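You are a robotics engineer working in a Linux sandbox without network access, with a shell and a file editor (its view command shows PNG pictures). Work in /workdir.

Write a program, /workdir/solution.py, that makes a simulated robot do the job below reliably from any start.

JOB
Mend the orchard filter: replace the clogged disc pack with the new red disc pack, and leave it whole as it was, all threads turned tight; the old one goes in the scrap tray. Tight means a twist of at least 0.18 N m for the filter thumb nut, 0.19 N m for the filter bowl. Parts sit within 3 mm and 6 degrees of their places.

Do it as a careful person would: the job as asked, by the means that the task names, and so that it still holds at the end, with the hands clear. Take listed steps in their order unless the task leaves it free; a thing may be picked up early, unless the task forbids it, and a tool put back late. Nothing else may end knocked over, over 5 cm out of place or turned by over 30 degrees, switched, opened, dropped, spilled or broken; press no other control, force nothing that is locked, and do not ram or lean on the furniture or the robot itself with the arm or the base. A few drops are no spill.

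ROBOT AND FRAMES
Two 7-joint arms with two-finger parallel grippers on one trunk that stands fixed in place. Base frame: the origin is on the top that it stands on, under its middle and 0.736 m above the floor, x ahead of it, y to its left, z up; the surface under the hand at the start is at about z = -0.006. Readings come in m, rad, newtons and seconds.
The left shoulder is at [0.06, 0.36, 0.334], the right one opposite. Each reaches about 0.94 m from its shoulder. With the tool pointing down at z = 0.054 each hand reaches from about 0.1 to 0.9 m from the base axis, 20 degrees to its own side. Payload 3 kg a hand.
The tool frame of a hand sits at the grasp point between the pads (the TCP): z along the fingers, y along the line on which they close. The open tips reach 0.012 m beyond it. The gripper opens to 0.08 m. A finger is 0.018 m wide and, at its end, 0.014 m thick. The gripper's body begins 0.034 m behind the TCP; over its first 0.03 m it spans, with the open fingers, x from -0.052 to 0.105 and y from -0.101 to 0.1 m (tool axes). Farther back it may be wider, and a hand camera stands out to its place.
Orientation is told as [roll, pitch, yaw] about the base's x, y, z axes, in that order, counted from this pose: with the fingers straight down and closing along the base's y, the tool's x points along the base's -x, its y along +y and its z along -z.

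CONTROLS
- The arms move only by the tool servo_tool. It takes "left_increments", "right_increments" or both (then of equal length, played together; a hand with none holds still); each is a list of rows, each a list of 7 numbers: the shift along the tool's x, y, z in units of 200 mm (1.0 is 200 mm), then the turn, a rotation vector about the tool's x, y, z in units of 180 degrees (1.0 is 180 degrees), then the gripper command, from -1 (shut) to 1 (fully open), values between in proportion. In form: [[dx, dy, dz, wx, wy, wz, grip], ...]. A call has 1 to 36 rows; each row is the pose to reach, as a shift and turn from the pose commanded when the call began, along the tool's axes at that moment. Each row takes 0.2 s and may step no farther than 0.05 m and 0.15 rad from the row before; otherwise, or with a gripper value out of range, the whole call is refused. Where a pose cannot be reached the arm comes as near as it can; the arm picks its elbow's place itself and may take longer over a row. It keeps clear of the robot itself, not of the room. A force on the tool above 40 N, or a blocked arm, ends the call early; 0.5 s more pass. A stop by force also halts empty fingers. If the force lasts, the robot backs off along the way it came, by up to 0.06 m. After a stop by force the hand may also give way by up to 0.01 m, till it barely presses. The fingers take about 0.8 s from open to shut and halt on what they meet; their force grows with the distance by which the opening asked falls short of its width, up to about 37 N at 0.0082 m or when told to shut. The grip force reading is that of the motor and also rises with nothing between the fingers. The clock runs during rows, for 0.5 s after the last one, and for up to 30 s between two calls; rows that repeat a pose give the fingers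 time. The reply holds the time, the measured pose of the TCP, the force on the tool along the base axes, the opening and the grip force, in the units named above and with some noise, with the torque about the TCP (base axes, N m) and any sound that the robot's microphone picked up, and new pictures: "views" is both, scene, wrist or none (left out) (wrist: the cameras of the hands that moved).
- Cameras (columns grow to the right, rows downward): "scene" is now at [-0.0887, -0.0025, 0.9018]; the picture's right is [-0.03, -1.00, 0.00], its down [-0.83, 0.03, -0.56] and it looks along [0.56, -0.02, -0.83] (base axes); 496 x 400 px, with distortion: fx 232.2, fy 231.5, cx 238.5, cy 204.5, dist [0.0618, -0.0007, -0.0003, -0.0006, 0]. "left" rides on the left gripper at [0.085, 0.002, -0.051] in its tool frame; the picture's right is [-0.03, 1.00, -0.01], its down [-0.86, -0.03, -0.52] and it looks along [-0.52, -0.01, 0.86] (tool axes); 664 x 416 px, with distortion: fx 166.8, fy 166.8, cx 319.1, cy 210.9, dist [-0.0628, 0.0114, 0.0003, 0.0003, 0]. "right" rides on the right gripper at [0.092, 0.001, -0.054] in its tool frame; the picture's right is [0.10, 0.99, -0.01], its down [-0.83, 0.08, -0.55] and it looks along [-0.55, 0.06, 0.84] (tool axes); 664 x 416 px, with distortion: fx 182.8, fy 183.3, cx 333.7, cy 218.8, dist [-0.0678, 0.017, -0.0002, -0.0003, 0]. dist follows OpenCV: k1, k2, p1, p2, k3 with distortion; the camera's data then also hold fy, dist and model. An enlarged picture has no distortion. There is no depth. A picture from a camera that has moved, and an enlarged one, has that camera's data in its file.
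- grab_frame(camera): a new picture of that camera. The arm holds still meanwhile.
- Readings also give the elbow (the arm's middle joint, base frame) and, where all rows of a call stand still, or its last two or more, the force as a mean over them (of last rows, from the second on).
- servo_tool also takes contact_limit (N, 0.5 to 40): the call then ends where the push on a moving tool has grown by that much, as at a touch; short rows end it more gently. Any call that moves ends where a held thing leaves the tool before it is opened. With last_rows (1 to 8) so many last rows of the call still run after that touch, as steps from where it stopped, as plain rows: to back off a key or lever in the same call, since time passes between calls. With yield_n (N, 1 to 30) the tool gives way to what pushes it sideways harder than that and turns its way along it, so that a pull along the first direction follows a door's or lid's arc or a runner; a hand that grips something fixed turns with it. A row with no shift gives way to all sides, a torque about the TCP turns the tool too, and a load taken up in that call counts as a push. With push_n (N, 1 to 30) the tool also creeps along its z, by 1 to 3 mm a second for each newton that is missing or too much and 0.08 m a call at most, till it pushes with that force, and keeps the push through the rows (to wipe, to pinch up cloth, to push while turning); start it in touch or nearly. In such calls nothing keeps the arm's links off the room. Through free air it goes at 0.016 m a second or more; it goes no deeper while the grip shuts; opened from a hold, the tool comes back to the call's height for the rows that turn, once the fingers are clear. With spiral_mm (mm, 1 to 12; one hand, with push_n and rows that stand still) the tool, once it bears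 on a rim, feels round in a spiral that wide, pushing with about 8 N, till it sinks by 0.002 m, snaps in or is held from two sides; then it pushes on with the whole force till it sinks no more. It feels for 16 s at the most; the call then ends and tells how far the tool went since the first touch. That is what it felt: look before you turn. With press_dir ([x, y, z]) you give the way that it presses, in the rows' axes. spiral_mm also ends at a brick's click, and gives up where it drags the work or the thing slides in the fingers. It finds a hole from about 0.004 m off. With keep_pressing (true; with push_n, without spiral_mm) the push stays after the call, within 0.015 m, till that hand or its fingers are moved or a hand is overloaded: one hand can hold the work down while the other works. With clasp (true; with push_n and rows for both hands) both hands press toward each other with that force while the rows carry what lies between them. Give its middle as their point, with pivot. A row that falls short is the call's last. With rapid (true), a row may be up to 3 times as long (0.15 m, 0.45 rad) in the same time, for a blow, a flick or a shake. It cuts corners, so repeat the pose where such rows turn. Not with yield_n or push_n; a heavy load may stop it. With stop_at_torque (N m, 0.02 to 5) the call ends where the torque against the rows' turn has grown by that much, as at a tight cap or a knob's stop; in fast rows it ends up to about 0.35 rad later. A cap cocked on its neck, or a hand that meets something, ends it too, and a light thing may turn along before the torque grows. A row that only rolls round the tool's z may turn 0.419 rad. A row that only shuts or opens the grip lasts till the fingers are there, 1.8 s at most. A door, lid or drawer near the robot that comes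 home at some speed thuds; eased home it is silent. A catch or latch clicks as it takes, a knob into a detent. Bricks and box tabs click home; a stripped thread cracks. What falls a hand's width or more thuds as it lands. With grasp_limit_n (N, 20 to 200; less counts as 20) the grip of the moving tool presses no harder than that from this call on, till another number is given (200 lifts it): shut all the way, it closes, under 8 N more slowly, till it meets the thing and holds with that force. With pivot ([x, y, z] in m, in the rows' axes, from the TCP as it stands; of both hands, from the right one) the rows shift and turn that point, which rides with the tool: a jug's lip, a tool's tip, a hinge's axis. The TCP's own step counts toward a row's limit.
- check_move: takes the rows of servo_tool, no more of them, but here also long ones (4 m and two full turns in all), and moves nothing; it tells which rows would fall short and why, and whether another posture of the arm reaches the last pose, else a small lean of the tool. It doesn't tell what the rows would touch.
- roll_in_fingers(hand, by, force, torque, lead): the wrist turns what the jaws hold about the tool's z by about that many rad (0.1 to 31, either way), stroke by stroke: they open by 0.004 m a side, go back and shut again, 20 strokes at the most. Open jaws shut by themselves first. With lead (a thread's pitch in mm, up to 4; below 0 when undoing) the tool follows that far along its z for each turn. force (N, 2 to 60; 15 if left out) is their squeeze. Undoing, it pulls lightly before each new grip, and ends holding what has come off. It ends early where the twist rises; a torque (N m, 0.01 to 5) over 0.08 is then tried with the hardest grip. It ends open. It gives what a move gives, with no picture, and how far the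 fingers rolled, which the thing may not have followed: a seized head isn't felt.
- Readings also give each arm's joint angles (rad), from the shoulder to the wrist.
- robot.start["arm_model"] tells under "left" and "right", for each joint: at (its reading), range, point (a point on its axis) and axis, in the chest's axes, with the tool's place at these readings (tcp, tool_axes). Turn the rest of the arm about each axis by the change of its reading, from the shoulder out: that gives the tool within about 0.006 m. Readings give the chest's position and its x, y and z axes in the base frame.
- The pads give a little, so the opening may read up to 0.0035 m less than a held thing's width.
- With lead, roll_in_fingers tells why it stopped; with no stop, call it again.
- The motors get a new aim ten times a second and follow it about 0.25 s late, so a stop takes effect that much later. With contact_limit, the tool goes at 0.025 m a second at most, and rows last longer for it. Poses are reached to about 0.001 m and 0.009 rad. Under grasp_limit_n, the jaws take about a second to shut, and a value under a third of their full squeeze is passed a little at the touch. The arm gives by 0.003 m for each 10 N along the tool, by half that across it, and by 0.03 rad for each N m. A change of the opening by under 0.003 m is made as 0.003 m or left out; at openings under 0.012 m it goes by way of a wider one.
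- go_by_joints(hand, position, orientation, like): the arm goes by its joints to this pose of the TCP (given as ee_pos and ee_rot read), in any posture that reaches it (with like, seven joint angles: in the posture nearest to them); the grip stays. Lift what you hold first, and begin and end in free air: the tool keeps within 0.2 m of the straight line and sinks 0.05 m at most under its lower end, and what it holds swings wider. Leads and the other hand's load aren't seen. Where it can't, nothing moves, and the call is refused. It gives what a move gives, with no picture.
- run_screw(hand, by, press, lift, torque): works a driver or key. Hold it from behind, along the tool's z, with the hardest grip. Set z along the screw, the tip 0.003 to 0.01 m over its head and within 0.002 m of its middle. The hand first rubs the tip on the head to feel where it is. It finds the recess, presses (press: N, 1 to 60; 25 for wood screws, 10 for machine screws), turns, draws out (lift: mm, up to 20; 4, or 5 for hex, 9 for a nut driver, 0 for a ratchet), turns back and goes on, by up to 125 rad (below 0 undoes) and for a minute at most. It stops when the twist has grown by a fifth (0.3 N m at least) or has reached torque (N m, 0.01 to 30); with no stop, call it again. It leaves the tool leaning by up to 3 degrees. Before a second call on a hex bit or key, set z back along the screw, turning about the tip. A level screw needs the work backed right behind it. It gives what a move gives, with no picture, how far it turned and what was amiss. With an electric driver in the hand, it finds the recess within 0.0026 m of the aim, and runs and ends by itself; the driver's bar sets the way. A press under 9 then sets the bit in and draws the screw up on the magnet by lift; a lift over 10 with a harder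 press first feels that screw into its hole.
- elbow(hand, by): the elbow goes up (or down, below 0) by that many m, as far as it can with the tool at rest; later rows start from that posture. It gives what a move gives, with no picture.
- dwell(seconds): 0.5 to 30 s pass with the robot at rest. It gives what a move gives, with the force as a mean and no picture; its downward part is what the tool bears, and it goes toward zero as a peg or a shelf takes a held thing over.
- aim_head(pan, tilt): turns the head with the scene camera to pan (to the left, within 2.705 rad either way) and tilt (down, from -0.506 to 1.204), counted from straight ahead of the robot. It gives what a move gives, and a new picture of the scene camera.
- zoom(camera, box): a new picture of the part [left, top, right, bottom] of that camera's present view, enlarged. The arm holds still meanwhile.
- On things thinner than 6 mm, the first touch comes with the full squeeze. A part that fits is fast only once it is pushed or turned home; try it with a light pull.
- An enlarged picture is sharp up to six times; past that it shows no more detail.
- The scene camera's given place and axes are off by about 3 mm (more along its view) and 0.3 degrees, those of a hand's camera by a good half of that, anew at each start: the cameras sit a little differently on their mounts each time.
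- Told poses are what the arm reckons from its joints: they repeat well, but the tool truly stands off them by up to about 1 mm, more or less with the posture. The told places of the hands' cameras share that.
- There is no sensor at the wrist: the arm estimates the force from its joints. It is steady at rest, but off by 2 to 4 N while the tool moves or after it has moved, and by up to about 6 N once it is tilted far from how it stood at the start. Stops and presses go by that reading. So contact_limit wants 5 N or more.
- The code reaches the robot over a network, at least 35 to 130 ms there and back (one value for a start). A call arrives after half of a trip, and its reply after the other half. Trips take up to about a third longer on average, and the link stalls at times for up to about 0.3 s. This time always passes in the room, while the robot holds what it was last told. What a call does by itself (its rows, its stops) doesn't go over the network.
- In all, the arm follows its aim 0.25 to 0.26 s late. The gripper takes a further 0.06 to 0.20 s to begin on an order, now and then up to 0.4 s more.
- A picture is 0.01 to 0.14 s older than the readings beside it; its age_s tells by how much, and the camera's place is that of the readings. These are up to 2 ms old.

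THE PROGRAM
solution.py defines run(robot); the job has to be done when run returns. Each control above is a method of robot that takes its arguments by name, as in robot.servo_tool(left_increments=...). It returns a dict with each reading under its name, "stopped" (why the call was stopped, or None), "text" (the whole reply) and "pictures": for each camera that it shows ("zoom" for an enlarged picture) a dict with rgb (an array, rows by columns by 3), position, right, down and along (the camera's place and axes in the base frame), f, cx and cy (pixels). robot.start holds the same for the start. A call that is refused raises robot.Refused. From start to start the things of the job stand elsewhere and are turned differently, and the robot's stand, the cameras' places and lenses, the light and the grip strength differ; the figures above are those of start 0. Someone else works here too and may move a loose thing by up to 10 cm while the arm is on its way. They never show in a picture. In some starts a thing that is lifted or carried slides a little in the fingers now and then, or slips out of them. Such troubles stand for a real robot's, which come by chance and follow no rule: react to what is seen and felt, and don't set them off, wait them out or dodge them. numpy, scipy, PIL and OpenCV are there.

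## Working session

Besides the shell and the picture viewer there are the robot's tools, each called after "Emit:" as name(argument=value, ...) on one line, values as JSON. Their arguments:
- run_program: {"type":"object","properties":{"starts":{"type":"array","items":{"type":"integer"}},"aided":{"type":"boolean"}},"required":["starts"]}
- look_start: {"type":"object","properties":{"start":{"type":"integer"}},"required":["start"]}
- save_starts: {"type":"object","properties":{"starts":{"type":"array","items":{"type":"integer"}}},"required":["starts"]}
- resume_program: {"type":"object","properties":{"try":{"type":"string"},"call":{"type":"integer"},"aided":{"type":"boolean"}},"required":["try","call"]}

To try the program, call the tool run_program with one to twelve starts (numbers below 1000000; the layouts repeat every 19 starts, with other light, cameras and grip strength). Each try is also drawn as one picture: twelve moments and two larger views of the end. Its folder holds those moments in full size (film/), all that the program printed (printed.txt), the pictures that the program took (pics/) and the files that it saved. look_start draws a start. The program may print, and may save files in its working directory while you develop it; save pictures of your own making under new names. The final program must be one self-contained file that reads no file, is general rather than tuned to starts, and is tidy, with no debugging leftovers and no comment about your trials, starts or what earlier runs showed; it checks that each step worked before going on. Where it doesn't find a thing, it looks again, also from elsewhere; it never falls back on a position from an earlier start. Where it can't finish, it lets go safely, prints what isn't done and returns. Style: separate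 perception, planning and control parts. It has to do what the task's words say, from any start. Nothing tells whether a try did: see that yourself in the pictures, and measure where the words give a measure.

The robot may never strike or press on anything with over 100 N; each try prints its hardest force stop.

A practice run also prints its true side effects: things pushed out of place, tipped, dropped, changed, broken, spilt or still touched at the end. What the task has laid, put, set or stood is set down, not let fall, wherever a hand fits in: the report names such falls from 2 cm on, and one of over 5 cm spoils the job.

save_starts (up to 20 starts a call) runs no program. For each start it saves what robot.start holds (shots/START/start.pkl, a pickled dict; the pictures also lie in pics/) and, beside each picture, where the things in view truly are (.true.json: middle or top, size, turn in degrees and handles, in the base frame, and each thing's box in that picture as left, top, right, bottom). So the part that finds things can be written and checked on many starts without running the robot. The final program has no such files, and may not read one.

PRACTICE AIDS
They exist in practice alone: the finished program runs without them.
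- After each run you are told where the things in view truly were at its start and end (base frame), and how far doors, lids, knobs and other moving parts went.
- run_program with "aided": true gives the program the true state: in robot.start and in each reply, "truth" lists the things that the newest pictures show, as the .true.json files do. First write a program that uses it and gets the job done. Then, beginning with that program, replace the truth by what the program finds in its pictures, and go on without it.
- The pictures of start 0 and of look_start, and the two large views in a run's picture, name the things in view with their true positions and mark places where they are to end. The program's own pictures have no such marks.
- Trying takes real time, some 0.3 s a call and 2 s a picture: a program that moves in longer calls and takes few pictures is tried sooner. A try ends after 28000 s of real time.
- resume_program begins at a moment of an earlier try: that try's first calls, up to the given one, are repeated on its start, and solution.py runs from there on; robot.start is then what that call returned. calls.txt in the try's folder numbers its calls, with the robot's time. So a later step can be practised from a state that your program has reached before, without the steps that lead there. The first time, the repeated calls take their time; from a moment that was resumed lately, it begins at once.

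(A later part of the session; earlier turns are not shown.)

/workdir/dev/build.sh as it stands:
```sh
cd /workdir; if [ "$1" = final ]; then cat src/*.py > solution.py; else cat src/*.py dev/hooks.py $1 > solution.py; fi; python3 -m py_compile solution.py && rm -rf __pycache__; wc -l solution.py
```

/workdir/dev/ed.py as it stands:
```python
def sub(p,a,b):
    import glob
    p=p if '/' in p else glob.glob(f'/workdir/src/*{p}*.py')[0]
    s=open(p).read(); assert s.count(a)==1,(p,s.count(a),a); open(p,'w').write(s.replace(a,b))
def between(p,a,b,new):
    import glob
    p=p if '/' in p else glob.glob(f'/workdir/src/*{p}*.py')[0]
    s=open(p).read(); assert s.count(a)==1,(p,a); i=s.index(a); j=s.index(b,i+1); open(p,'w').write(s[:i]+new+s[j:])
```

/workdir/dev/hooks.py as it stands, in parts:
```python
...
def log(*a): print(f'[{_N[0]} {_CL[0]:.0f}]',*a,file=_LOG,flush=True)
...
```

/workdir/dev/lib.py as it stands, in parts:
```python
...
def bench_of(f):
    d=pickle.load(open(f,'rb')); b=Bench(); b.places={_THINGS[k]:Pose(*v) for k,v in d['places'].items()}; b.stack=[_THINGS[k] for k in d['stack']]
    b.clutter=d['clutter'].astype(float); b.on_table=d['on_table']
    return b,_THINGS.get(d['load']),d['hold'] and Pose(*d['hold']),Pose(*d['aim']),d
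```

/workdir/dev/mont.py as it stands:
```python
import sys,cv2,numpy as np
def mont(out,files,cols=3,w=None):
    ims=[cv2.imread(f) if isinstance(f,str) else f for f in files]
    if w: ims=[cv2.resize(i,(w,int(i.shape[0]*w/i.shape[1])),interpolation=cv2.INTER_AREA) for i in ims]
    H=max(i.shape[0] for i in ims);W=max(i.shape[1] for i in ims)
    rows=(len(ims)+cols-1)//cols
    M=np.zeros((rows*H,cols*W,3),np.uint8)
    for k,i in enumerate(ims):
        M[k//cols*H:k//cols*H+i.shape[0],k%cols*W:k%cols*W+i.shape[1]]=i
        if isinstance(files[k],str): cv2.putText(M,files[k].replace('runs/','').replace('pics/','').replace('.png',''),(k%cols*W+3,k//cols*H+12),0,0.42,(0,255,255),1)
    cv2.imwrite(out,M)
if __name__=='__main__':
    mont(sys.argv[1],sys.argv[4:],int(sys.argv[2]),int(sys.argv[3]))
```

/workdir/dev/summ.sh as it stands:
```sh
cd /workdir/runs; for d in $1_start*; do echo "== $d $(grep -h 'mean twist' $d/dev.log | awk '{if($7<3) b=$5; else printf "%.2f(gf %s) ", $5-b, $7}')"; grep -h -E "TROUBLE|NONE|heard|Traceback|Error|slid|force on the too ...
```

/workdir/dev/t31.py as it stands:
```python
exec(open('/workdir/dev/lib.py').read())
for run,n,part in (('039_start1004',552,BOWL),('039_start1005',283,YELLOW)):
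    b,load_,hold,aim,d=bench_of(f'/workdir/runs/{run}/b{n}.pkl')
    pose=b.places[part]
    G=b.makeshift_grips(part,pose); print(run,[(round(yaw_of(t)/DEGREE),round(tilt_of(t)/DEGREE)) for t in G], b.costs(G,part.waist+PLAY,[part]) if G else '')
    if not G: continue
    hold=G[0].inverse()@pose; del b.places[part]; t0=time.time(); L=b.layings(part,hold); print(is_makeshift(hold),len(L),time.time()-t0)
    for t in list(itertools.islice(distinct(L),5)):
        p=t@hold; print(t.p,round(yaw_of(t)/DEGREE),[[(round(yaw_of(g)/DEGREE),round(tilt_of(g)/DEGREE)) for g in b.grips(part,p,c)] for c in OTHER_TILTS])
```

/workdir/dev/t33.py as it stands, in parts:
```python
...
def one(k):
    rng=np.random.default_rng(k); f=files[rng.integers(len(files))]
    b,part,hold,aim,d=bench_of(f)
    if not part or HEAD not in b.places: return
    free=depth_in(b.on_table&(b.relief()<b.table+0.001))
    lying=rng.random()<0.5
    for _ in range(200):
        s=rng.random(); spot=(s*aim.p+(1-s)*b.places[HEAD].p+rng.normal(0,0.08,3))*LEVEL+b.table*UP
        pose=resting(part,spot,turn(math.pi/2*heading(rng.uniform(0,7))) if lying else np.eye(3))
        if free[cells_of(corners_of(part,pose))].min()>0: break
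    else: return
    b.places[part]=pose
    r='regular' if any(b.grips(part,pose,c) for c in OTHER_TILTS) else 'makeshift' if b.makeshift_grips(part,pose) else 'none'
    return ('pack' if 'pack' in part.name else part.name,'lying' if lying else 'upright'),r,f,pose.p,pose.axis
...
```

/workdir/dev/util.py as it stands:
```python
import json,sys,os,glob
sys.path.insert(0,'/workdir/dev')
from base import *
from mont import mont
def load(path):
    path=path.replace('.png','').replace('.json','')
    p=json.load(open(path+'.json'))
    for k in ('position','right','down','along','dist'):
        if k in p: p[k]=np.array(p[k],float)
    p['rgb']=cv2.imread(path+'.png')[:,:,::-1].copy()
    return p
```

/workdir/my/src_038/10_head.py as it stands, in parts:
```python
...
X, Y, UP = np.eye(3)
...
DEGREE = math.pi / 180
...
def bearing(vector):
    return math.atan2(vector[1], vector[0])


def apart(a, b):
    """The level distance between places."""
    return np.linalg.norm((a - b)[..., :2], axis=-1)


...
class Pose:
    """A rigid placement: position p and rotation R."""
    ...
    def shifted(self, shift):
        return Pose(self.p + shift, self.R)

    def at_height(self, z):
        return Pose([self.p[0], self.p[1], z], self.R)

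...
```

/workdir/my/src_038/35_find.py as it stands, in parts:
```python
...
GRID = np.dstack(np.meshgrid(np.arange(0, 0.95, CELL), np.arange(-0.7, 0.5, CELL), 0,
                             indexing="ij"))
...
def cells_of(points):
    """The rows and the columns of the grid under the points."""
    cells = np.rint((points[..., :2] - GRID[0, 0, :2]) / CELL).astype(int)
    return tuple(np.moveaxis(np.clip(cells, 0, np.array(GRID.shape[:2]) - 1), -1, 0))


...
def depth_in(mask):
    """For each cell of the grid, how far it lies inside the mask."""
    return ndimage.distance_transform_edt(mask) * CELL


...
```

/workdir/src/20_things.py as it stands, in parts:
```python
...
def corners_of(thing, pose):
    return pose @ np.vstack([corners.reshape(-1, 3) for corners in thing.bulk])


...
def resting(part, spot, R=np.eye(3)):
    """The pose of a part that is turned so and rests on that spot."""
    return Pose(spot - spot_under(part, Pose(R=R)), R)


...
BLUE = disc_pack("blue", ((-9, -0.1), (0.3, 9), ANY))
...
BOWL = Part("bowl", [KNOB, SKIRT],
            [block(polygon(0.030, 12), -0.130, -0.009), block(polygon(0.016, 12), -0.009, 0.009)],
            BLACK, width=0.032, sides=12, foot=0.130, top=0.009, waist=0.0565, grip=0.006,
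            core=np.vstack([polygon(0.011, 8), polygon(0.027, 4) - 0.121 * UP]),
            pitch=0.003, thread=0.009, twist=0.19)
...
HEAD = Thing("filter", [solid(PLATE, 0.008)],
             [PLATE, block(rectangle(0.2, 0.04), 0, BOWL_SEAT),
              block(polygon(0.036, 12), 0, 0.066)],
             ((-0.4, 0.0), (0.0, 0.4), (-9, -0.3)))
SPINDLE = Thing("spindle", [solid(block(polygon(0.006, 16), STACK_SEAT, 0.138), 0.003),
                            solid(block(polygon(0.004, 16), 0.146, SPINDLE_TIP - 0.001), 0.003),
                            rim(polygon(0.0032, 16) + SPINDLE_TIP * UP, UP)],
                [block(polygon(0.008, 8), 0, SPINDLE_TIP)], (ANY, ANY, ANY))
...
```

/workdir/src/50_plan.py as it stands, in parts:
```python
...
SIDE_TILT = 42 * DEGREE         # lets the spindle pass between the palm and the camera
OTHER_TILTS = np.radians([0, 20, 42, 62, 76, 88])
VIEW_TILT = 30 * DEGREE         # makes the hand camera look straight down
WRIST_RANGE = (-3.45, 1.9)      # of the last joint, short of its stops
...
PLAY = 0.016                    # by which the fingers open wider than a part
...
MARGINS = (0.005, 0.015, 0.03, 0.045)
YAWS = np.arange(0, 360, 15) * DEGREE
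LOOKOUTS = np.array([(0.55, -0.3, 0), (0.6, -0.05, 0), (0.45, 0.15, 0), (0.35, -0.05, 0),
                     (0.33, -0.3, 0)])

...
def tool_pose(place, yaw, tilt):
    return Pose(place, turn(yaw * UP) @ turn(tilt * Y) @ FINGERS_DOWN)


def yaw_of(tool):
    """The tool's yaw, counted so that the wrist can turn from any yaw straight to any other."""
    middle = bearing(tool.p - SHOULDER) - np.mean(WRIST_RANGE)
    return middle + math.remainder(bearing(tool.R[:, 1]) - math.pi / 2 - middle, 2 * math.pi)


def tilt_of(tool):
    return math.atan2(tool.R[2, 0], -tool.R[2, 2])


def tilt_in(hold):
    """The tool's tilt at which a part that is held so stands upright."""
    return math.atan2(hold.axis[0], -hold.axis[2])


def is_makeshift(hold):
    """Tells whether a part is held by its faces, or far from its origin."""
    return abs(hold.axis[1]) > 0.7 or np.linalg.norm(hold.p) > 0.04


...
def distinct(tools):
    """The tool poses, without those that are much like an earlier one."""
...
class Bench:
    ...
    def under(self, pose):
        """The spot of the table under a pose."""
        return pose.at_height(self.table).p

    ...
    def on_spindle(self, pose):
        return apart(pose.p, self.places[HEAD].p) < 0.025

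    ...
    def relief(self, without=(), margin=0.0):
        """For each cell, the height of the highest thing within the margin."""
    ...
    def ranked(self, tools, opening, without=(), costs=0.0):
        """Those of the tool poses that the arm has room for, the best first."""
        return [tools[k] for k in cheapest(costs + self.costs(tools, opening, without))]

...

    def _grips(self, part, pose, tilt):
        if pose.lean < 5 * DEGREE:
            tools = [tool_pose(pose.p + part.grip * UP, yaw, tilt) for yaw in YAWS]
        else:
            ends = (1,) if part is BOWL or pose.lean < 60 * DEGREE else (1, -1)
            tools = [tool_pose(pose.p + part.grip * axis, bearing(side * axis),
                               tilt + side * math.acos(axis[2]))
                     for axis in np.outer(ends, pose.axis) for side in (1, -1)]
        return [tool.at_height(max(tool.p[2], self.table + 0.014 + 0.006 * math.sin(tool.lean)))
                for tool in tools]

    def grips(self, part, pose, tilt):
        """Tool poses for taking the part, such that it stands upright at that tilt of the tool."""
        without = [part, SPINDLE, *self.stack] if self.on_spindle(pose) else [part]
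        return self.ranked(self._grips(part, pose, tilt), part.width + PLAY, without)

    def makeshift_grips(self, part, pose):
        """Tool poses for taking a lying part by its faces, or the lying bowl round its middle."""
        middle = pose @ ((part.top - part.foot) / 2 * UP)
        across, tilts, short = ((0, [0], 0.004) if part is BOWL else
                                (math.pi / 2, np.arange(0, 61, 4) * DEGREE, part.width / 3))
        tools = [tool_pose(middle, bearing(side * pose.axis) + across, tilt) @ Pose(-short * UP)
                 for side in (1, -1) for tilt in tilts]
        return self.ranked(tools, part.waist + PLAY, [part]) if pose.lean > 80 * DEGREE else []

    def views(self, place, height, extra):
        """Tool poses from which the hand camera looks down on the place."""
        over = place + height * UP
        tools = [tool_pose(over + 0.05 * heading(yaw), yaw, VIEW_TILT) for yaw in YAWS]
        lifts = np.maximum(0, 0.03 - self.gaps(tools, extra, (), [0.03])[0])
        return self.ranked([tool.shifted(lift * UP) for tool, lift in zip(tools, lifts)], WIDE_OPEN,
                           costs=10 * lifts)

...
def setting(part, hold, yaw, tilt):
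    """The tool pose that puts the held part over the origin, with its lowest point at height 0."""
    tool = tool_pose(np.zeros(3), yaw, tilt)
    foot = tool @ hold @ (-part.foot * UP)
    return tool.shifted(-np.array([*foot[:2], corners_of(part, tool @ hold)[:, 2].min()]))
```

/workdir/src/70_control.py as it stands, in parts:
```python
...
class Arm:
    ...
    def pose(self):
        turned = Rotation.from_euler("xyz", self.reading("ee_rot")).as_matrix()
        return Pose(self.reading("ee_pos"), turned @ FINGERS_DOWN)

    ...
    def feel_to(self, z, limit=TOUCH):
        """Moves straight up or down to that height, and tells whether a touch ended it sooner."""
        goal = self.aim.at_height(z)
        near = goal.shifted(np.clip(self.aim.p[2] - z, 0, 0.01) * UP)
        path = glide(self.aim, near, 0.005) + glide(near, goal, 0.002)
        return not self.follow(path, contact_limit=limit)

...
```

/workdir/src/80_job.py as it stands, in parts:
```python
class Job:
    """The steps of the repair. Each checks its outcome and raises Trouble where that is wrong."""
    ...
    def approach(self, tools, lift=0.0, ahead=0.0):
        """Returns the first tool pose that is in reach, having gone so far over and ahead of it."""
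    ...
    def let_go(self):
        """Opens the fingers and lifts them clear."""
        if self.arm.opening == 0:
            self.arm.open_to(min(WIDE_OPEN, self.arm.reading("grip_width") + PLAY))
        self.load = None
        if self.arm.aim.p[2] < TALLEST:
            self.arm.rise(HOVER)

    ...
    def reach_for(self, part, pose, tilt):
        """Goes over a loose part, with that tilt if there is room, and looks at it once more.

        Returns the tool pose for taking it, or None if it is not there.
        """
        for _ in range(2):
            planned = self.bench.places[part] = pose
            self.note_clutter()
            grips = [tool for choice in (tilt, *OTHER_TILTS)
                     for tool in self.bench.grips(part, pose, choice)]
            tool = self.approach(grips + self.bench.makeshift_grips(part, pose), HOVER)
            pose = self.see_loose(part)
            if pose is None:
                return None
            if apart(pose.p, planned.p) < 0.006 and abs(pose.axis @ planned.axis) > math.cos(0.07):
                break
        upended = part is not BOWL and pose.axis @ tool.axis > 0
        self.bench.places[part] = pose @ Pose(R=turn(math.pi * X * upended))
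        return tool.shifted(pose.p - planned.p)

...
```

View /workdir/my/t34.png

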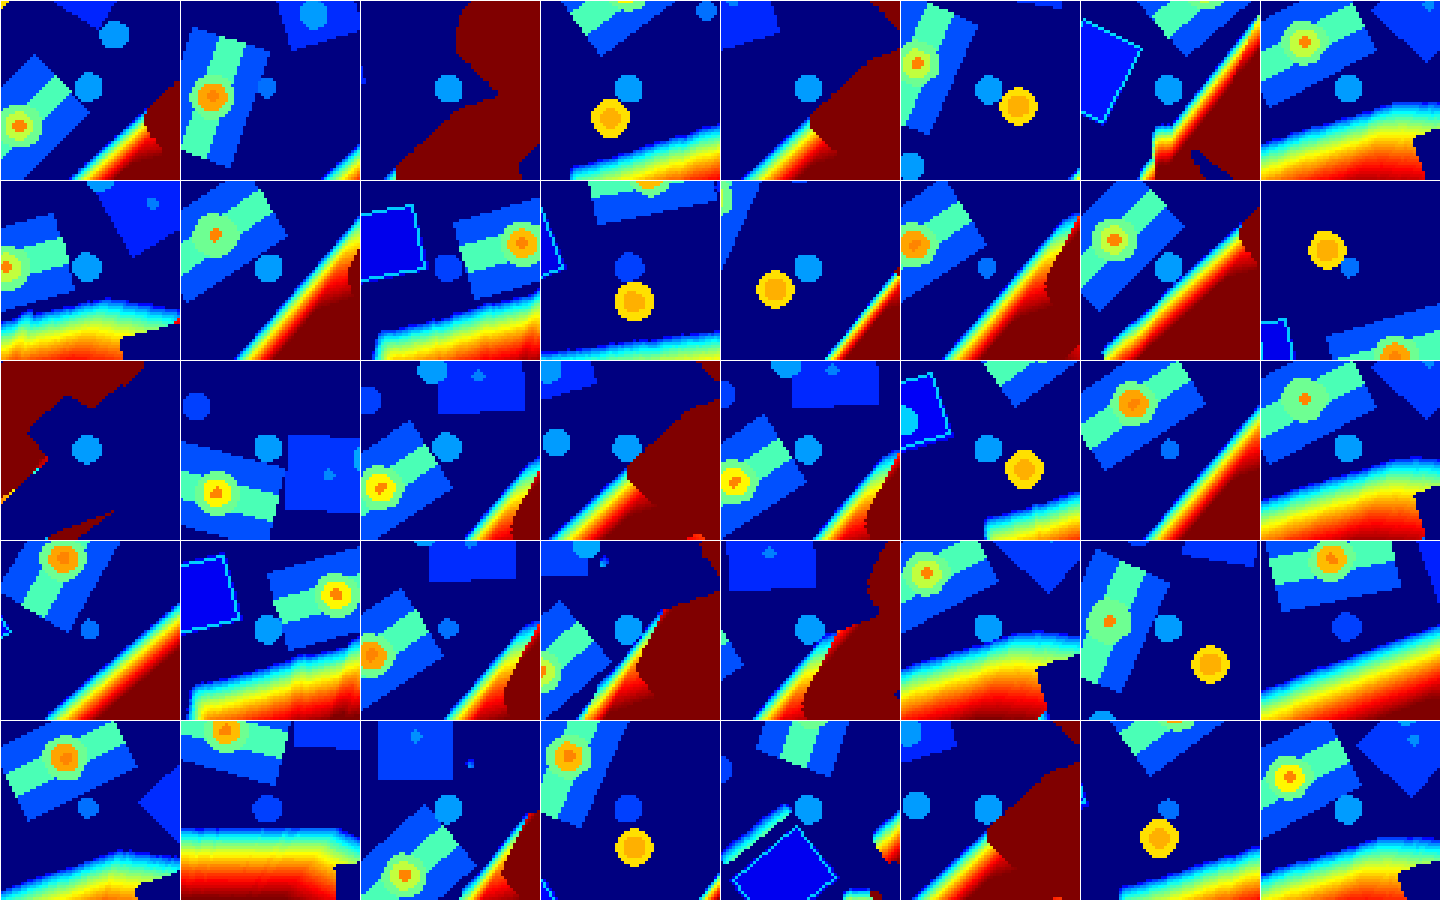

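```bash
cd /workdir && cat > /tmp/e3.py <<'E'
exec(open('/workdir/dev/ed.py').read())
sub('plan','OTHER_TILTS = np.radians([0, 20, 42, 62, 76, 88])\n','')
sub('plan','YAWS = np.arange(0, 360, 15) * DEGREE\n','YAWS = np.arange(0, 360, 15) * DEGREE\nTILTS = np.arange(2, 90, 4) * DEGREE\n')
between('plan','    def _grips(self','    def views(self','''    def _grips(self, part, pose, tilt):
        if pose.lean < 5 * DEGREE:
            tools = [tool_pose(pose.p + part.grip * UP, yaw * DEGREE, tilt)
                     for yaw in range(0, 360, 5)]
        else:
            ends = (1,) if part is BOWL or pose.lean < 60 * DEGREE else (1, -1)
            tools = [tool_pose(pose.p + part.grip * axis, bearing(side * axis),
                               tilt + side * math.acos(axis[2]))
                     for axis in np.outer(ends, pose.axis) for side in (1, -1)]
        return [tool.at_height(max(tool.p[2], self.table + 0.014 + 0.006 * math.sin(tool.lean)))
                for tool in tools]

    def grips(self, part, pose, *tilts):
        """Tool poses for taking the part, such that it stands upright at one of the tilts."""
        tools = [tool for tilt in tilts for tool in self._grips(part, pose, tilt)]
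        without = [part, SPINDLE, *self.stack] if self.on_spindle(pose) else [part]
        return self.ranked(tools, part.width + PLAY, without,
                           2 * np.repeat(tilts, len(tools) // len(tilts)))

    def makeshift_grips(self, part, pose):
        """Tool poses for taking a lying part by its faces, or the lying bowl round its middle."""
        middle = pose @ ((part.top - part.foot) / 2 * UP)
        across, tilts, short = ((0, [0], 0.004) if part is BOWL else
                                (math.pi / 2, TILTS - TILTS[0], part.width / 3))
        tools = [tool_pose(middle, bearing(side * pose.axis) + across, tilt) @ Pose(-short * UP)
                 for side in (1, -1) for tilt in tilts]
        return self.ranked(tools, part.waist + PLAY, [part]) if pose.lean > 80 * DEGREE else []

''')
sub('job','''            grips = [tool for choice in (tilt, *OTHER_TILTS)
                     for tool in self.bench.grips(part, pose, choice)]
''','''            grips = self.bench.grips(part, pose, tilt) + self.bench.grips(part, pose, *TILTS)
''')
E
python3 /tmp/e3.py; awk 'length>100{print FILENAME": "FNR}' src/*.py
sed -i 's/any(b.grips(part,pose,c) for c in OTHER_TILTS)/(b.grips(part,pose,0.0,SIDE_TILT) or b.grips(part,pose,*TILTS))/' dev/t33.py
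sed -i 's/\[\[(round(yaw_of(g)\/DEGREE),round(tilt_of(g)\/DEGREE)) for g in b.grips(part,p,c)\] for c in OTHER_TILTS\]/[(round(yaw_of(g)\/DEGREE),round(tilt_of(g)\/DEGREE)) for g in b.grips(part,p,*TILTS)]/' dev/t31.py
python3 dev/t31.py; time OMP_NUM_THREADS=1 python3 dev/t33.py; python3 - <<'E'
exec(open('/workdir/dev/lib.py').read())
b,load_,hold,aim,d=bench_of(f'/workdir/runs/039_start1005/b283.pkl')
t=time.time(); g=b.grips(BLUE,b.places[BLUE],*TILTS); print(len(g),time.time()-t)
t=time.time(); g=list(itertools.islice(distinct(b.grips(BLUE,b.places[BLUE],SIDE_TILT)+g),40)); print(time.time()-t,[(round(yaw_of(x)/DEGREE),round(tilt_of(x)/DEGREE)) for x in g])
E
```

```text
039_start1004 [(46, 0)] [2.1353]
True 27 0.09195637702941895
[0.3695 0.17   0.0332] 0 [(180, -25), (180, -29), (180, -21), (180, -33), (180, -17), (180, -13), (180, -9), (180, -5)]
[0.5702 0.0153 0.0332] -30 [(150, -25), (150, -21), (150, -29), (150, -17), (150, -33), (150, -13), (150, -9), (150, -5)]
[ 0.5747 -0.0102  0.0332] -60 [(120, -29), (120, -25), (120, -21), (120, -13), (120, -17), (120, -9), (120, -5)]
[ 0.6002 -0.0147  0.0332] -30 [(150, -17), (150, -21), (150, -13), (150, -25), (150, -9), (150, -29), (150, -5), (150, -33)]
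[0.3902 0.1447 0.0332] 30 [(210, -21), (210, -17), (210, -25), (210, -13), (210, -9), (210, -29), (210, -5), (210, -33)]
039_start1005 [(17, 36)] [2.4999]
True 166 0.6088390350341797
[ 0.6599 -0.179   0.025 ] 0 [(91, -29), (91, -25), (91, -21), (91, -17), (91, -13), (91, -9), (91, -5), (-89, -3), (-89, -7), (-89, -11)]
[ 0.6544 -0.1505  0.025 ] 30 [(121, -29), (121, -25), (121, -21), (121, -17), (121, -13), (121, -9), (121, -5), (-59, -3), (-59, -7), (-59, -11), (-59, -15), (-59, -19)]
[ 0.6544 -0.1805  0.025 ] 30 [(121, -29), (121, -25), (121, -21), (121, -17), (121, -13), (121, -9), (121, -5), (-59, -3), (-59, -7), (-59, -11), (-59, -15), (-59, -19), (-59, -23), (-59, -27)]
[ 0.6544 -0.2105  0.025 ] 30 [(121, -29), (121, -25), (121, -21), (121, -17), (121, -13), (121, -9), (121, -5), (-59, -3), (-59, -7), (-59, -11), (-59, -15), (-59, -19), (-59, -23)]
[ 0.6601 -0.171   0.025 ] 180 [(91, -27), (91, -23), (91, -19), (91, -15), (91, -11), (91, -7), (91, -3), (-89, -5), (-89, -9)]
('bowl', 'lying') {'regular': 63, 'makeshift': 44, 'none': 36}
('bowl', 'upright') {'regular': 138}
('collar', 'lying') {'makeshift': 47, 'regular': 83, 'none': 31}
('collar', 'upright') {'regular': 120, 'none': 17}
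('pack', 'lying') {'none': 112, 'makeshift': 156, 'regular': 169}
('pack', 'upright') {'regular': 368, 'none': 66}
('thumb nut', 'lying') {'regular': 84, 'makeshift': 48, 'none': 42}
('thumb nut', 'upright') {'regular': 172, 'none': 28}
494 0.08709383010864258
0.1690232753753662 [(-10, 42), (70, 42), (55, 42), (5, 42), (20, 42), (-25, 42), (40, 42), (90, 42), (145, 2), (60, 10), (-30, 2), (35, 2), (50, 2), (-20, 14), (125, 2), (160, 2), (-35, 14), (-40, 26), (175, 2), (65, 22), (-25, 26), (0, 14), (15, 14), (45, 14), (30, 14), (-50, 14), (-40, 38), (190, 2), (-55, 26), (-10, 22), (-45, 2), (-55, 38), (205, 2), (160, 22), (175, 18), (5, 26), (-60, 6), (50, 26), (70, 2), (20, 26)]
real	0m26.630s
user	0m50.365s
sys	0m1.422s
```

```bash
cd /workdir && grep -h "find_held" runs/03[3-9]_start*/dev.log | grep -v NONE | sed -E 's/.*find_held ([a-z]+).* tilt ([-0-9.]+) \(was.*/\1 \2/' | python3 -c "
import sys,collections,numpy as np
D=collections.defaultdict(list)
for l in sys.stdin:
    a,b=l.split(); b=float(b); D[a].append(b-42 if b>21 else b)
for k,v in D.items(): v=np.sort(v); print(k,len(v),np.round(v[:5],1),np.round(v[-8:],1))
"; grep -n "8 \* DEGREE" src/*.py
```

```text
bowl 81 [-0.4 -0.4 -0.3 -0.2 -0.2] [0.3 0.4 0.4 0.4 0.4 0.4 0.4 0.5]
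thumb 90 [-0.8 -0.7 -0.5 -0.4 -0.4] [ 0.3  0.3  0.4  0.4  0.4  0.4  0.5 19.2]
collar 85 [-0.3 -0.3 -0.3 -0.2 -0.2] [0.3 0.3 0.3 0.3 0.4 0.4 0.4 0.4]
blue 87 [-0.6 -0.6 -0.5 -0.2 -0.2] [ 0.5  0.5  0.5  0.6  0.7  0.7  0.7 20. ]
yellow 84 [-0.2 -0.2 -0.2 -0.2 -0.2] [1.3 1.3 1.3 1.4 1.4 1.5 1.6 1.6]
clogged 36 [-20.   -2.   -1.6  -1.4  -1. ] [0.3 0.4 0.4 0.4 0.5 0.6 0.6 1. ]
red 59 [-0.3 -0.2 -0.1 -0.1 -0.1] [1.8 2.1 2.7 2.9 3.  3.1 3.6 3.8]
src/80_job.py:302:            if abs(tilt_in(self.hold) - tilt) < 8 * DEGREE:
```

```bash
cd /workdir && sed -i 's/- tilt) < 8 \* DEGREE/- tilt) < 6 * DEGREE/' src/80_job.py && cat > dev/x_tip.py <<'E'

_park=Job.park; _TIPPED=set()
def _park2(s,part):
    if part in _TIPPED or is_makeshift(s.hold): return _park(s,part)
    _TIPPED.add(part); b=s.bench
    rng=np.random.default_rng(int(abs(s.arm.pose.p[0])*1e6))
    free=depth_in(b.on_table&(b.relief()<b.table+0.001))
    for need in (0.1,0.08,0.06):
        spots=GRID[::6,::6][(free[::6,::6]>need)&(apart(GRID[::6,::6],b.places[HEAD].p)<0.42)]+b.table*UP
        if not len(spots): continue
        for lift in (0.005,0.02,0.035,0.05):
            ways=[setting(part,s.hold,y,tilt_in(s.hold)+k*(70 if part is BOWL else 84)*DEGREE) for y in YAWS[::2] for k in (1,-1)]
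            tools=[w.shifted(p+lift*UP) for w in ways for p in spots if free[cells_of(corners_of(part,w@s.hold)+p)].min()>need-0.03]
            tools=b.ranked(tools,part.width+PLAY,costs=rng.random(len(tools))) if tools else []
            if not tools: continue
            try: tool=s.approach(tools,0.04)
            except NoRoom: continue
            s.arm.feel_to(tool.p[2]); b.places[part]=resting(part,b.under(s.arm.pose),(s.arm.pose@s.hold).R); s.let_go(); log('TIPPED',part.name,lift); return
    return _park(s,part)
Job.park=_park2
E
sh dev/build.sh dev/x_tip.py
```

```text
1835 solution.py
```

Emit:
run_program(starts=[200,201,202,203,204,205], aided=true)

```text
start 200: the program ran to its end; ended at 1095 s after 750 calls; force stops 0; side effects: none; picture: runs/042_start200/film.png
truly, at the start (base frame, m): filter head middle [0.455, -0.114, 0.074], turned 75.0 degrees; red disc pack middle [0.505, -0.363, 0.015], turned 86.0 degrees; yellow disc pack middle [0.455, -0.114, 0.097], turned 75.0 degrees; blue disc pack middle [0.455, -0.114, 0.119], turned 75.0 degrees; filter collar middle [0.455, -0.114, 0.135], turned 75.0 degrees; filter thumb nut middle [0.455, -0.114, 0.148], turned 75.0 degrees; filter bowl middle [0.455, -0.114, 0.123], turned -119.0 degrees; clogged disc pack middle [0.455, -0.114, 0.075], turned 75.0 degrees; filter scrap top [0.492, 0.155, 0.0], turned 91.0 degrees; scrap tray middle [0.492, 0.155, 0.011], turned 91.0 degrees; filter spares board middle [0.486, -0.302, 0.005], turned 88.0 degrees
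truly, at the end (base frame, m): filter head middle [0.455, -0.114, 0.074], turned 76.0 degrees; red disc pack middle [0.455, -0.113, 0.075], turned 111.0 degrees; yellow disc pack middle [0.455, -0.113, 0.097], turned -167.0 degrees; blue disc pack middle [0.455, -0.113, 0.119], turned 48.0 degrees; filter collar middle [0.455, -0.114, 0.135], turned -48.0 degrees; filter thumb nut middle [0.455, -0.114, 0.148], turned 164.0 degrees; filter bowl middle [0.455, -0.114, 0.122], turned -33.0 degrees; clogged disc pack middle [0.48, 0.155, 0.011], turned 161.0 degrees; filter scrap top [0.492, 0.155, 0.0], turned 91.0 degrees; orange t-shirt middle [0.176, -0.629, 0.032], its own corners (two of the hem, then the upper outer ends) [[0.245, -0.635, 0.004], [0.187, -0.631, 0.004], [0.155, -0.531, 0.003], [0.223, -0.723, 0.003]], the middle of its top edge [0.073, -0.606, 0.004], 22% lying open
Trying again, since the arm was held up.
The filter is mended, and the clogged pack is in the tray.

start 201: the program ran to its end; ended at 1015 s after 707 calls; force stops 0; side effects: none; picture: runs/042_start201/film.png
truly, at the start (base frame, m): filter head middle [0.556, 0.053, 0.069], turned 126.0 degrees; red disc pack middle [0.601, -0.172, 0.007], turned 118.0 degrees; yellow disc pack middle [0.556, 0.053, 0.092], turned 126.0 degrees; blue disc pack middle [0.556, 0.053, 0.114], turned 126.0 degrees; filter collar middle [0.556, 0.053, 0.13], turned 126.0 degrees; filter thumb nut middle [0.556, 0.053, 0.143], turned 126.0 degrees; filter bowl middle [0.556, 0.053, 0.117], turned -115.0 degrees; clogged disc pack middle [0.556, 0.053, 0.07], turned 126.0 degrees; filter scrap top [0.423, 0.282, -0.005], turned 106.0 degrees; scrap tray middle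 [0.423, 0.282, 0.006], turned 106.0 degrees; filter spares board middle [0.531, -0.224, 0.0], turned 89.0 degrees
truly, at the end (base frame, m): filter head middle [0.556, 0.053, 0.069], turned 126.0 degrees; red disc pack middle [0.557, 0.054, 0.07], turned -108.0 degrees; yellow disc pack middle [0.556, 0.054, 0.092], turned 121.0 degrees; blue disc pack middle [0.556, 0.054, 0.114], turned -26.0 degrees; filter collar middle [0.556, 0.053, 0.13], turned 106.0 degrees; filter thumb nut middle [0.556, 0.053, 0.143], turned 70.0 degrees; filter bowl middle [0.556, 0.053, 0.116], turned -97.0 degrees; clogged disc pack middle [0.417, 0.282, 0.006], turned 150.0 degrees; filter scrap top [0.423, 0.282, -0.005], turned 106.0 degrees; orange t-shirt middle [0.307, -0.521, 0.028], its own corners (two of the hem, then the upper outer ends) [[0.372, -0.503, -0.002], [0.319, -0.52, -0.002], [0.252, -0.437, -0.002], [0.38, -0.582, -0.002]], the middle of its top edge [0.205, -0.536, -0.001], 21% lying open; small wash basket middle [0.302, -0.512, 0.024], turned 105.0 degrees
The filter is mended, and the clogged pack is in the tray.

start 202: the program ran to its end; ended at 1713 s after 1363 calls; force stops 0; side effects: none; picture: runs/042_start202/film.png
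truly, at the start (base frame, m): filter head middle [0.328, -0.057, 0.076], turned 131.0 degrees; red disc pack middle [0.542, -0.136, 0.017], turned 141.0 degrees; yellow disc pack middle [0.328, -0.057, 0.099], turned 131.0 degrees; blue disc pack middle [0.328, -0.057, 0.121], turned 131.0 degrees; filter collar middle [0.328, -0.057, 0.137], turned 131.0 degrees; filter thumb nut middle [0.328, -0.057, 0.151], turned -79.0 degrees; filter bowl middle [0.328, -0.057, 0.126], turned 57.0 degrees; clogged disc pack middle [0.328, -0.057, 0.077], turned 131.0 degrees; filter scrap top [0.194, 0.13, 0.002], turned 152.0 degrees; filter spares board middle [0.56, -0.077, 0.007], turned 180.0 degrees; orange t-shirt middle [0.558, -0.506, 0.036], its own corners (two of the hem, then the upper outer ends) [[0.598, -0.452, 0.006], [0.566, -0.499, 0.006], [0.462, -0.473, 0.005], [0.652, -0.51, 0.005]], the middle of its top edge [0.485, -0.58, 0.006], 21% lying open
truly, at the end (base frame, m): filter head middle [0.328, -0.057, 0.076], turned 131.0 degrees; red disc pack middle [0.328, -0.057, 0.077], turned 52.0 degrees; yellow disc pack middle [0.328, -0.057, 0.099], turned 22.0 degrees; blue disc pack middle [0.328, -0.057, 0.121], turned 119.0 degrees; filter collar middle [0.328, -0.057, 0.137], turned 151.0 degrees; filter thumb nut middle [0.673, -0.306, 0.012], turned -166.0 degrees; filter bowl middle [0.478, 0.073, 0.027], turned -117.0 degrees; clogged disc pack middle [0.193, 0.129, 0.013], turned 72.0 degrees; filter scrap top [0.194, 0.13, 0.002], turned 152.0 degrees; orange t-shirt middle [0.558, -0.506, 0.036], its own corners (two of the hem, then the upper outer ends) [[0.598, -0.452, 0.006], [0.566, -0.499, 0.006], [0.462, -0.473, 0.005], [0.652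, -0.51, 0.005]], the middle of its top edge [0.485, -0.58, 0.006], 21% lying open; small wash basket middle [0.548, -0.503, 0.031], turned 142.0 degrees
Trying again, since the hand gets no good hold of the blue disc pack.
Trying again, since the thumb nut is not to be found within reach.
Trying again, since the thumb nut is not to be found within reach.
Trying again, since the thumb nut is not to be found within reach.
Trying again, since the thumb nut is not to be found within reach.
Trying again, since the thumb nut is not to be found within reach.
Could not fit the thumb nut, since the thumb nut is not to be found within reach.
Not done: the thumb nut is not on the filter.
Not done: the bowl is not on the filter.

start 203: the program ran to its end; ended at 1049 s after 753 calls; force stops 0; side effects: none; picture: runs/042_start203/film.png
truly, at the start (base frame, m): filter head middle [0.411, -0.013, 0.076], turned 150.0 degrees; red disc pack middle [0.517, -0.211, 0.017], turned 134.0 degrees; yellow disc pack middle [0.411, -0.013, 0.099], turned 150.0 degrees; blue disc pack middle [0.411, -0.013, 0.121], turned 150.0 degrees; filter collar middle [0.411, -0.013, 0.137], turned 150.0 degrees; filter thumb nut middle [0.411, -0.013, 0.151], turned -159.0 degrees; filter bowl middle [0.411, -0.013, 0.125], turned 38.0 degrees; clogged disc pack middle [0.411, -0.013, 0.077], turned 150.0 degrees; filter scrap top [0.292, 0.162, 0.002], turned 125.0 degrees; filter spares board middle [0.567, -0.225, 0.007], turned 171.0 degrees
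truly, at the end (base frame, m): filter head middle [0.411, -0.013, 0.076], turned 150.0 degrees; red disc pack middle [0.41, -0.013, 0.077], turned 144.0 degrees; yellow disc pack middle [0.41, -0.013, 0.099], turned 133.0 degrees; blue disc pack middle [0.411, -0.013, 0.121], turned 75.0 degrees; filter collar middle [0.411, -0.013, 0.136], turned -156.0 degrees; filter thumb nut middle [0.411, -0.013, 0.149], turned 167.0 degrees; filter bowl middle [0.411, -0.013, 0.123], turned -150.0 degrees; clogged disc pack middle [0.305, 0.17, 0.013], turned 65.0 degrees; filter scrap top [0.292, 0.162, 0.002], turned 125.0 degrees; orange t-shirt middle [0.528, -0.577, 0.035], its own corners (two of the hem, then the upper outer ends) [[0.576, -0.53, 0.005], [0.538, -0.571, 0.005], [0.439, -0.53, 0.005], [0.621, -0.596, 0.005]], the middle of its top edge [0.446, -0.64, 0.005], 21% lying open; small wash basket middle [0.519, -0.572, 0.031], turned 133.0 degrees
Trying again, since the bowl found no footing.
The filter is mended, and the clogged pack is in the tray.

start 204: the program ran to its end; ended at 865 s after 596 calls; force stops 0; side effects: none; picture: runs/042_start204/film.png
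truly, at the start (base frame, m): filter head middle [0.476, -0.082, 0.074], turned 119.0 degrees; red disc pack middle [0.581, -0.275, 0.015], turned 119.0 degrees; yellow disc pack middle [0.476, -0.082, 0.097], turned 119.0 degrees; blue disc pack middle [0.476, -0.082, 0.119], turned 119.0 degrees; filter collar middle [0.476, -0.082, 0.135], turned 119.0 degrees; filter thumb nut middle [0.476, -0.082, 0.148], turned 119.0 degrees; filter bowl middle [0.476, -0.082, 0.124], turned 105.0 degrees; clogged disc pack middle [0.476, -0.082, 0.075], turned 119.0 degrees; filter scrap top [0.421, 0.192, 0.0], turned 113.0 degrees; filter spares board middle [0.54, -0.289, 0.005], turned 138.0 degrees; scrap tray middle [0.421, 0.192, 0.011], turned 113.0 degrees
truly, at the end (base frame, m): filter head middle [0.476, -0.082, 0.074], turned 119.0 degrees; red disc pack middle [0.476, -0.082, 0.075], turned 104.0 degrees; yellow disc pack middle [0.476, -0.082, 0.097], turned 66.0 degrees; blue disc pack middle [0.569, -0.444, 0.007], turned -84.0 degrees; filter collar middle [0.68, -0.196, 0.001], turned 20.0 degrees; filter thumb nut middle [0.629, -0.398, 0.01], turned 118.0 degrees; filter bowl middle [0.594, 0.015, 0.025], turned -156.0 degrees; clogged disc pack middle [0.422, 0.192, 0.011], turned -102.0 degrees; filter scrap top [0.421, 0.192, 0.0], turned 113.0 degrees; orange t-shirt middle [0.335, -0.586, 0.033], its own corners (two of the hem, then the upper outer ends) [[0.401, -0.568, 0.004], [0.347, -0.585, 0.003], [0.28, -0.502, 0.003], [0.407, -0.647, 0.003]], the middle of its top edge [0.233, -0.6, 0.004], 21% lying open; small wash basket middle [0.33, -0.577, 0.029], turned 104.0 degrees
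Trying again, since the blue disc pack is not to be found within reach.
Trying again, since the blue disc pack is not to be found within reach.
Trying again, since the blue disc pack is not to be found within reach.
Trying again, since the blue disc pack is not to be found within reach.
Trying again, since the blue disc pack is not to be found within reach.
Could not fit the blue disc pack, since the blue disc pack is not to be found within reach.
Not done: the blue disc pack is not on the filter.
Not done: the collar is not on the filter.
Not done: the thumb nut is not on the filter.
Not done: the bowl is not on the filter.

start 205: the program ran to its end; ended at 994 s after 682 calls; force stops 0; side effects: none; picture: runs/042_start205/film.png
truly, at the start (base frame, m): filter head middle [0.406, 0.083, 0.075], turned 162.0 degrees; red disc pack middle [0.534, -0.085, 0.015], turned 133.0 degrees; yellow disc pack middle [0.406, 0.083, 0.097], turned 162.0 degrees; blue disc pack middle [0.406, 0.083, 0.119], turned 162.0 degrees; filter collar middle [0.406, 0.083, 0.135], turned 162.0 degrees; filter thumb nut middle [0.406, 0.083, 0.15], turned 82.0 degrees; filter bowl middle [0.406, 0.083, 0.122], turned 162.0 degrees; clogged disc pack middle [0.406, 0.083, 0.075], turned 162.0 degrees; filter scrap top [0.149, 0.143, 0.0], turned 128.0 degrees; filter spares board middle [0.569, -0.088, 0.005], turned -162.0 degrees
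truly, at the end (base frame, m): filter head middle [0.406, 0.083, 0.075], turned 162.0 degrees; red disc pack middle [0.406, 0.083, 0.075], turned 138.0 degrees; yellow disc pack middle [0.406, 0.084, 0.097], turned -130.0 degrees; blue disc pack middle [0.406, 0.084, 0.119], turned 149.0 degrees; filter collar middle [0.407, 0.083, 0.135], turned -58.0 degrees; filter thumb nut middle [0.406, 0.083, 0.148], turned 27.0 degrees; filter bowl middle [0.406, 0.083, 0.122], turned 152.0 degrees; clogged disc pack middle [0.16, 0.136, 0.011], turned 50.0 degrees; filter scrap top [0.149, 0.143, 0.0], turned 128.0 degrees
Trying again, since the thumb nut did not sit well in the fingers.
The filter is mended, and the clogged pack is in the tray.
```

```bash
cd /workdir && grep -c TIPPED runs/042_start*/dev.log; sh dev/summ.sh 042 7; for s in 202 204; do echo == $s; n=$(grep -n "TROUBLE" runs/042_start$s/dev.log | head -1 | cut -d: -f1); grep -v PRED runs/042_start$s/dev.log | grep -B22 -A8 -m1 "TROUBLE" | cut -c1-170; done
```

```text
runs/042_start200/dev.log:5
runs/042_start201/dev.log:5
runs/042_start202/dev.log:5
runs/042_start203/dev.log:5
runs/042_start204/dev.log:5
runs/042_start205/dev.log:5
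== 042_start200 -0.01(gf 44) -0.03(gf 44) -0.07(gf 44) 0.34(gf 44) 0.42(gf 43) 
[104 200] TROUBLE the arm has no room to get there
[105 201] TROUBLE the arm has no room to get there
[244 411]    find_loose yellow disc pack [0.12, 0.23] NONE 1.1s
[374 563]    find_loose collar [0.18, 0.23] NONE 1.1s
[379 575] TROUBLE the arm was held up
[385 584]    find_upright collar [0.75] NONE 0.1s
[437 670]    find_loose thumb nut [0.39, 0.42] NONE 0.8s
== 042_start201 0.51(gf 44) 0.03(gf 43) 0.64(gf 43) 
[259 426]    find_loose yellow disc pack [0.07, 0.17] NONE 1.3s
[368 558]    find_loose collar [0.04, 0.2] NONE 1.1s
== 042_start202 
[103 192] TROUBLE the arm has no room to get there
[129 231] TROUBLE the arm has no room to get there
[132 232] TROUBLE the arm has no room to get there
[157 272] TROUBLE the arm has no room to get there
[160 273] TROUBLE the arm has no room to get there
[161 274] TROUBLE the arm has no room to get there
[287 431]    find_loose yellow disc pack [0.19, 0.33] NONE 1.2s
== 042_start203 -0.12(gf 36) 0.31(gf 36) -0.02(gf 36) 0.55(gf 36) 
[100 182] TROUBLE the arm has no room to get there
[101 183] TROUBLE the arm has no room to get there
[102 184] TROUBLE the arm has no room to get there
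[128 223] TROUBLE the arm has no room to get there
[255 402]    find_loose yellow disc pack [0.28, 0.39] NONE 1.3s
[270 417]    find_loose yellow disc pack [0.06, 0.13] NONE 1.3s
[387 577]    find_loose collar [0.04, 0.19] NONE 1.1s
== 042_start204 
[243 412]    find_loose yellow disc pack [0.12, 0.21] NONE 1.2s
[317 499] TROUBLE the arm has no room to get there
[325 506] TROUBLE the arm has no room to get there
[332 518] TROUBLE the arm has no room to get there
[340 525] TROUBLE the arm has no room to get there
[356 545] TROUBLE the blue disc pack is not to be found within reach
[365 560]    find_upright blue disc pack [0.32] NONE 0.1s
== 042_start205 0.44(gf 41) 0.58(gf 41) 
[435 625] TROUBLE the thumb nut did not sit well in the fingers
== 202
[26 49]    find_upright bowl [0.93] off [ 0.5 -0.1 -4.5] lean 0.0 ERR [-0.1  0.1 -0.2] lean 0.0/0 0.1s
[34 61] unscrew bowl
[44 82]     servo_tool stopped in row 2 (right hand): TOUCH z 197.2 F [-0.8  2.  -1.5] Tz 0.04 w 0.031
[53 98]    find_held bowl [0.84] hold [ 0.1 -0.1  6. ] tilt 0.2 (was [-0.3  0.4  6.1] 0.1) ERR [-0.5  0.  -0.2] lean 0.0/0 0.1s
[55 103]    at [429. 114.  79.] yaw 150 tilt 70 gaps [  41.   41.   41. -160.] q [ 0.8  0.7  0.4  1.8 -1.4  1.6 -0.6]
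[58 108] TIPPED bowl 0.005
[58 108] remove thumb nut
[58 108] take_off thumb nut
[61 113]    at [328. -57. 159.] yaw 205 tilt 0 gaps [43. 35. 35. 16.] q [ 0.7 -0.2  0.1  2.7  0.   0.7 -2.8]
[63 114]    find_upright thumb nut [0.96] off [ 0.1  0.2 -5.6] lean 0.0 ERR [ 0.1  0.3 -0.2] lean 0.0/0 0.1s
[66 120] unscrew thumb nut
[88 167]     servo_tool stopped in row 2 (right hand): TOUCH z 163.7 F [-1.7  0.6 -1. ] Tz 0.09 w 0.0292
[94 178]     servo_tool stopped in row 2 (right hand): TOUCH z 165.3 F [-1.4  0.1 -1.2] Tz 0.05 w 0.0284
[103 192]    find_held thumb nut [0.86] hold [ 0.4 -0.   8.1] tilt 0.2 (was [-0.2 -0.   7.4] 0.1) ERR [ 0.2  0.1 -0.1] lean 0.1/0 0.1s
[103 192]    UNCLEAR yaw 90 tilt 84 gap -0.018 at 31/32 bend 0.24
[103 192]    UNCLEAR yaw 90 tilt 84 gap -0.018 at 31/32 bend 0.24
[103 192]    UNCLEAR yaw 90 tilt 84 gap -0.071 at 32/33 bend 0.30
[103 192]    UNCLEAR yaw 90 tilt 84 gap -0.071 at 31/32 bend 0.30
[103 192]    UNCLEAR yaw 90 tilt 84 gap -0.008 at 31/32 bend 0.29
[103 192]    UNCLEAR yaw 90 tilt 84 gap -0.007 at 32/33 bend 0.29
[103 192]    UNCLEAR yaw 90 tilt 84 gap -0.012 at 30/31 bend 0.22
[103 192]    UNCLEAR yaw 90 tilt 84 gap -0.012 at 30/31 bend 0.22
[103 192] TROUBLE the arm has no room to get there
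[103 192]    UNCLEAR yaw 120 tilt 84 gap -0.049 at 27/28 bend -0.05
[103 192]    UNCLEAR yaw 120 tilt 84 gap -0.049 at 28/29 bend -0.05
[103 192]    UNCLEAR yaw 90 tilt 84 gap -0.007 at 32/33 bend 0.24
[103 192]    UNCLEAR yaw 90 tilt 84 gap -0.007 at 32/33 bend 0.24
[106 200]    at [ 660. -234.   66.] yaw 90 tilt 84 gaps [ 15.  11. -13. -21.] q [-1.9 -1.4  2.1  1.4 -0.2  1.4 -1. ]
[107 204]     servo_tool the right forearm leant on something, up to 10 N z 66.0 F [-1.9 -0.3 -0.1] Tz 0.37 w 0.0281
[109 206] TIPPED thumb nut 0.05
[109 206] remove collar
== 204
[263 425]    find_loose yellow disc pack [0.82, 0.86] off [-0.2  0.  11. ] lean 0.0  1.2s
[270 435]    find_held yellow disc pack [0.77] hold [-1.7 -0.1  6.2] tilt 17.8 (was [-1.8 -0.1  6. ] 17.8) ERR [-0.2  0.7  0.4] lean 0.1/180 0.1s
[270 435] park yellow disc pack
[273 444]    at [ 700. -280.   14.] yaw 90 tilt 18 gaps [  38.   32. -188. -195.] q [ 0.2  0.7 -0.   1.8 -0.4  0.8 -1.1]
[274 447]     servo_tool stopped in row 13 (right hand): TOUCH z 14.2 F [-1.6 -0.5  1.7] Tz 0.26 w 0.041
[276 449] pick_up yellow disc pack
[279 453]    at [ 689. -233.  108.] yaw 105 tilt 30 gaps [77. 77. 77. 77.] q [ 0.4  0.6  0.   1.8 -0.7  0.9 -1. ]
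[281 454]    find_loose yellow disc pack [0.84, 0.93] off [ 0.3  0.  11.7] lean 1.4 ERR [1.  1.1 1.3] lean 1.4/180 1.4s
[283 460]    at [ 702. -281.   16.] yaw 150 tilt 42 gaps [   4.    4. -241. -255.] q [ 0.2  0.6 -0.1  1.9 -1.7  0.4 -0.9]
[285 461]    find_loose yellow disc pack [0.92, 0.95] off [ 0.   0.  11.1] lean 0.0 ERR [1.  1.1 0.9] lean 0.0/180 1.4s
[295 473]    find_held yellow disc pack [0.82] hold [-4.6  0.1  6.1] tilt 43.0 (was [-5.3  0.5  5.6] 42.4) ERR [0.2 0.9 1.4] lean 0.6/180 0.1s
[295 473] put_on yellow disc pack
[297 478]    at [476. -81. 105.] yaw 105 tilt 43 gaps [46. 17. 17. 17.] q [ 0.7  0.4  0.2  2.  -0.7  1.4 -0.6]
[299 479]    find_upright red disc pack [0.96] off [ 0.9 -0.3  0.5] lean 0.0 ERR [0.9 1.4 1. ] lean 0.0/0 0.1s
[302 482]    find_held yellow disc pack [0.83] hold [-4.6  0.1  6.1] tilt 42.9 (was [-4.6  0.1  6.1] 43.0) ERR [-0.5  0.5  0.7] lean 0.4/179 0.1s
[305 488]     servo_tool stopped in row 18 (right hand): TOUCH z 105.3 F [ 0.7 -0.5  4.6] Tz 0.02 w 0.0406
[310 493]    at [476. -81. 105.] yaw 105 tilt 42 gaps [47. 35. 18. 18.] q [ 0.6  0.3  0.2  2.1 -0.7  1.3 -0.6]
[312 493]    find_upright yellow disc pack [0.99] off [ 0.3 -0.2  0.3] lean 0.0 ERR [0.2 0.4 0.7] lean 0.0/180 0.1s
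[312 493] install blue disc pack
[312 493] pick_up blue disc pack
[315 498]    at [ 582. -423.  326.] yaw 75 tilt 30 gaps [62. 62. 54. 54.] q [ 0.2  0.1 -0.1  2.  -0.5  1.3 -1. ]
[317 499]    find_loose blue disc pack [0.92, 0.89] off [ 1.4 26.7 11.6] lean 0.0 ERR [ 1.7 -0.1  1.1] lean 0.0/180 1.2s
[317 499] TROUBLE the arm has no room to get there
[319 502]    at [ 582. -423.  326.] yaw 75 tilt 30 gaps [62. 62. 54. 54.] q [ 0.2  0.  -0.1  2.1 -0.5  1.3 -1.1]
[323 505]    at [ 571. -394.  326.] yaw 90 tilt 30 gaps [84. 73. 62. 62.] q [ 0.2 -0.  -0.1  2.2 -0.6  1.2 -1.1]
[325 506]    find_loose blue disc pack [0.93, 0.95] off [ 0.1  0.5 11.9] lean 0.0 ERR [1.9 0.1 1.4] lean 0.0/180 1.2s
[325 506] TROUBLE the arm has no room to get there
[327 512]    at [ 400. -600.  420.] yaw 0 tilt 0 gaps [172. 172. 172. 172.] q [-0.1 -0.5 -0.4  2.3 -0.2  1.3 -0.4]
[330 517]    at [ 566. -393.  326.] yaw 90 tilt 30 gaps [84. 73. 62. 62.] q [ 0.3 -0.1 -0.1  2.2 -0.6  1.2 -1.1]
[332 518]    find_loose blue disc pack [0.93, 0.97] off [ 4.7 -0.3 12. ] lean 0.0 ERR [1.7 0.5 1.4] lean 0.0/180 1.2s
[332 518] TROUBLE the arm has no room to get there
```

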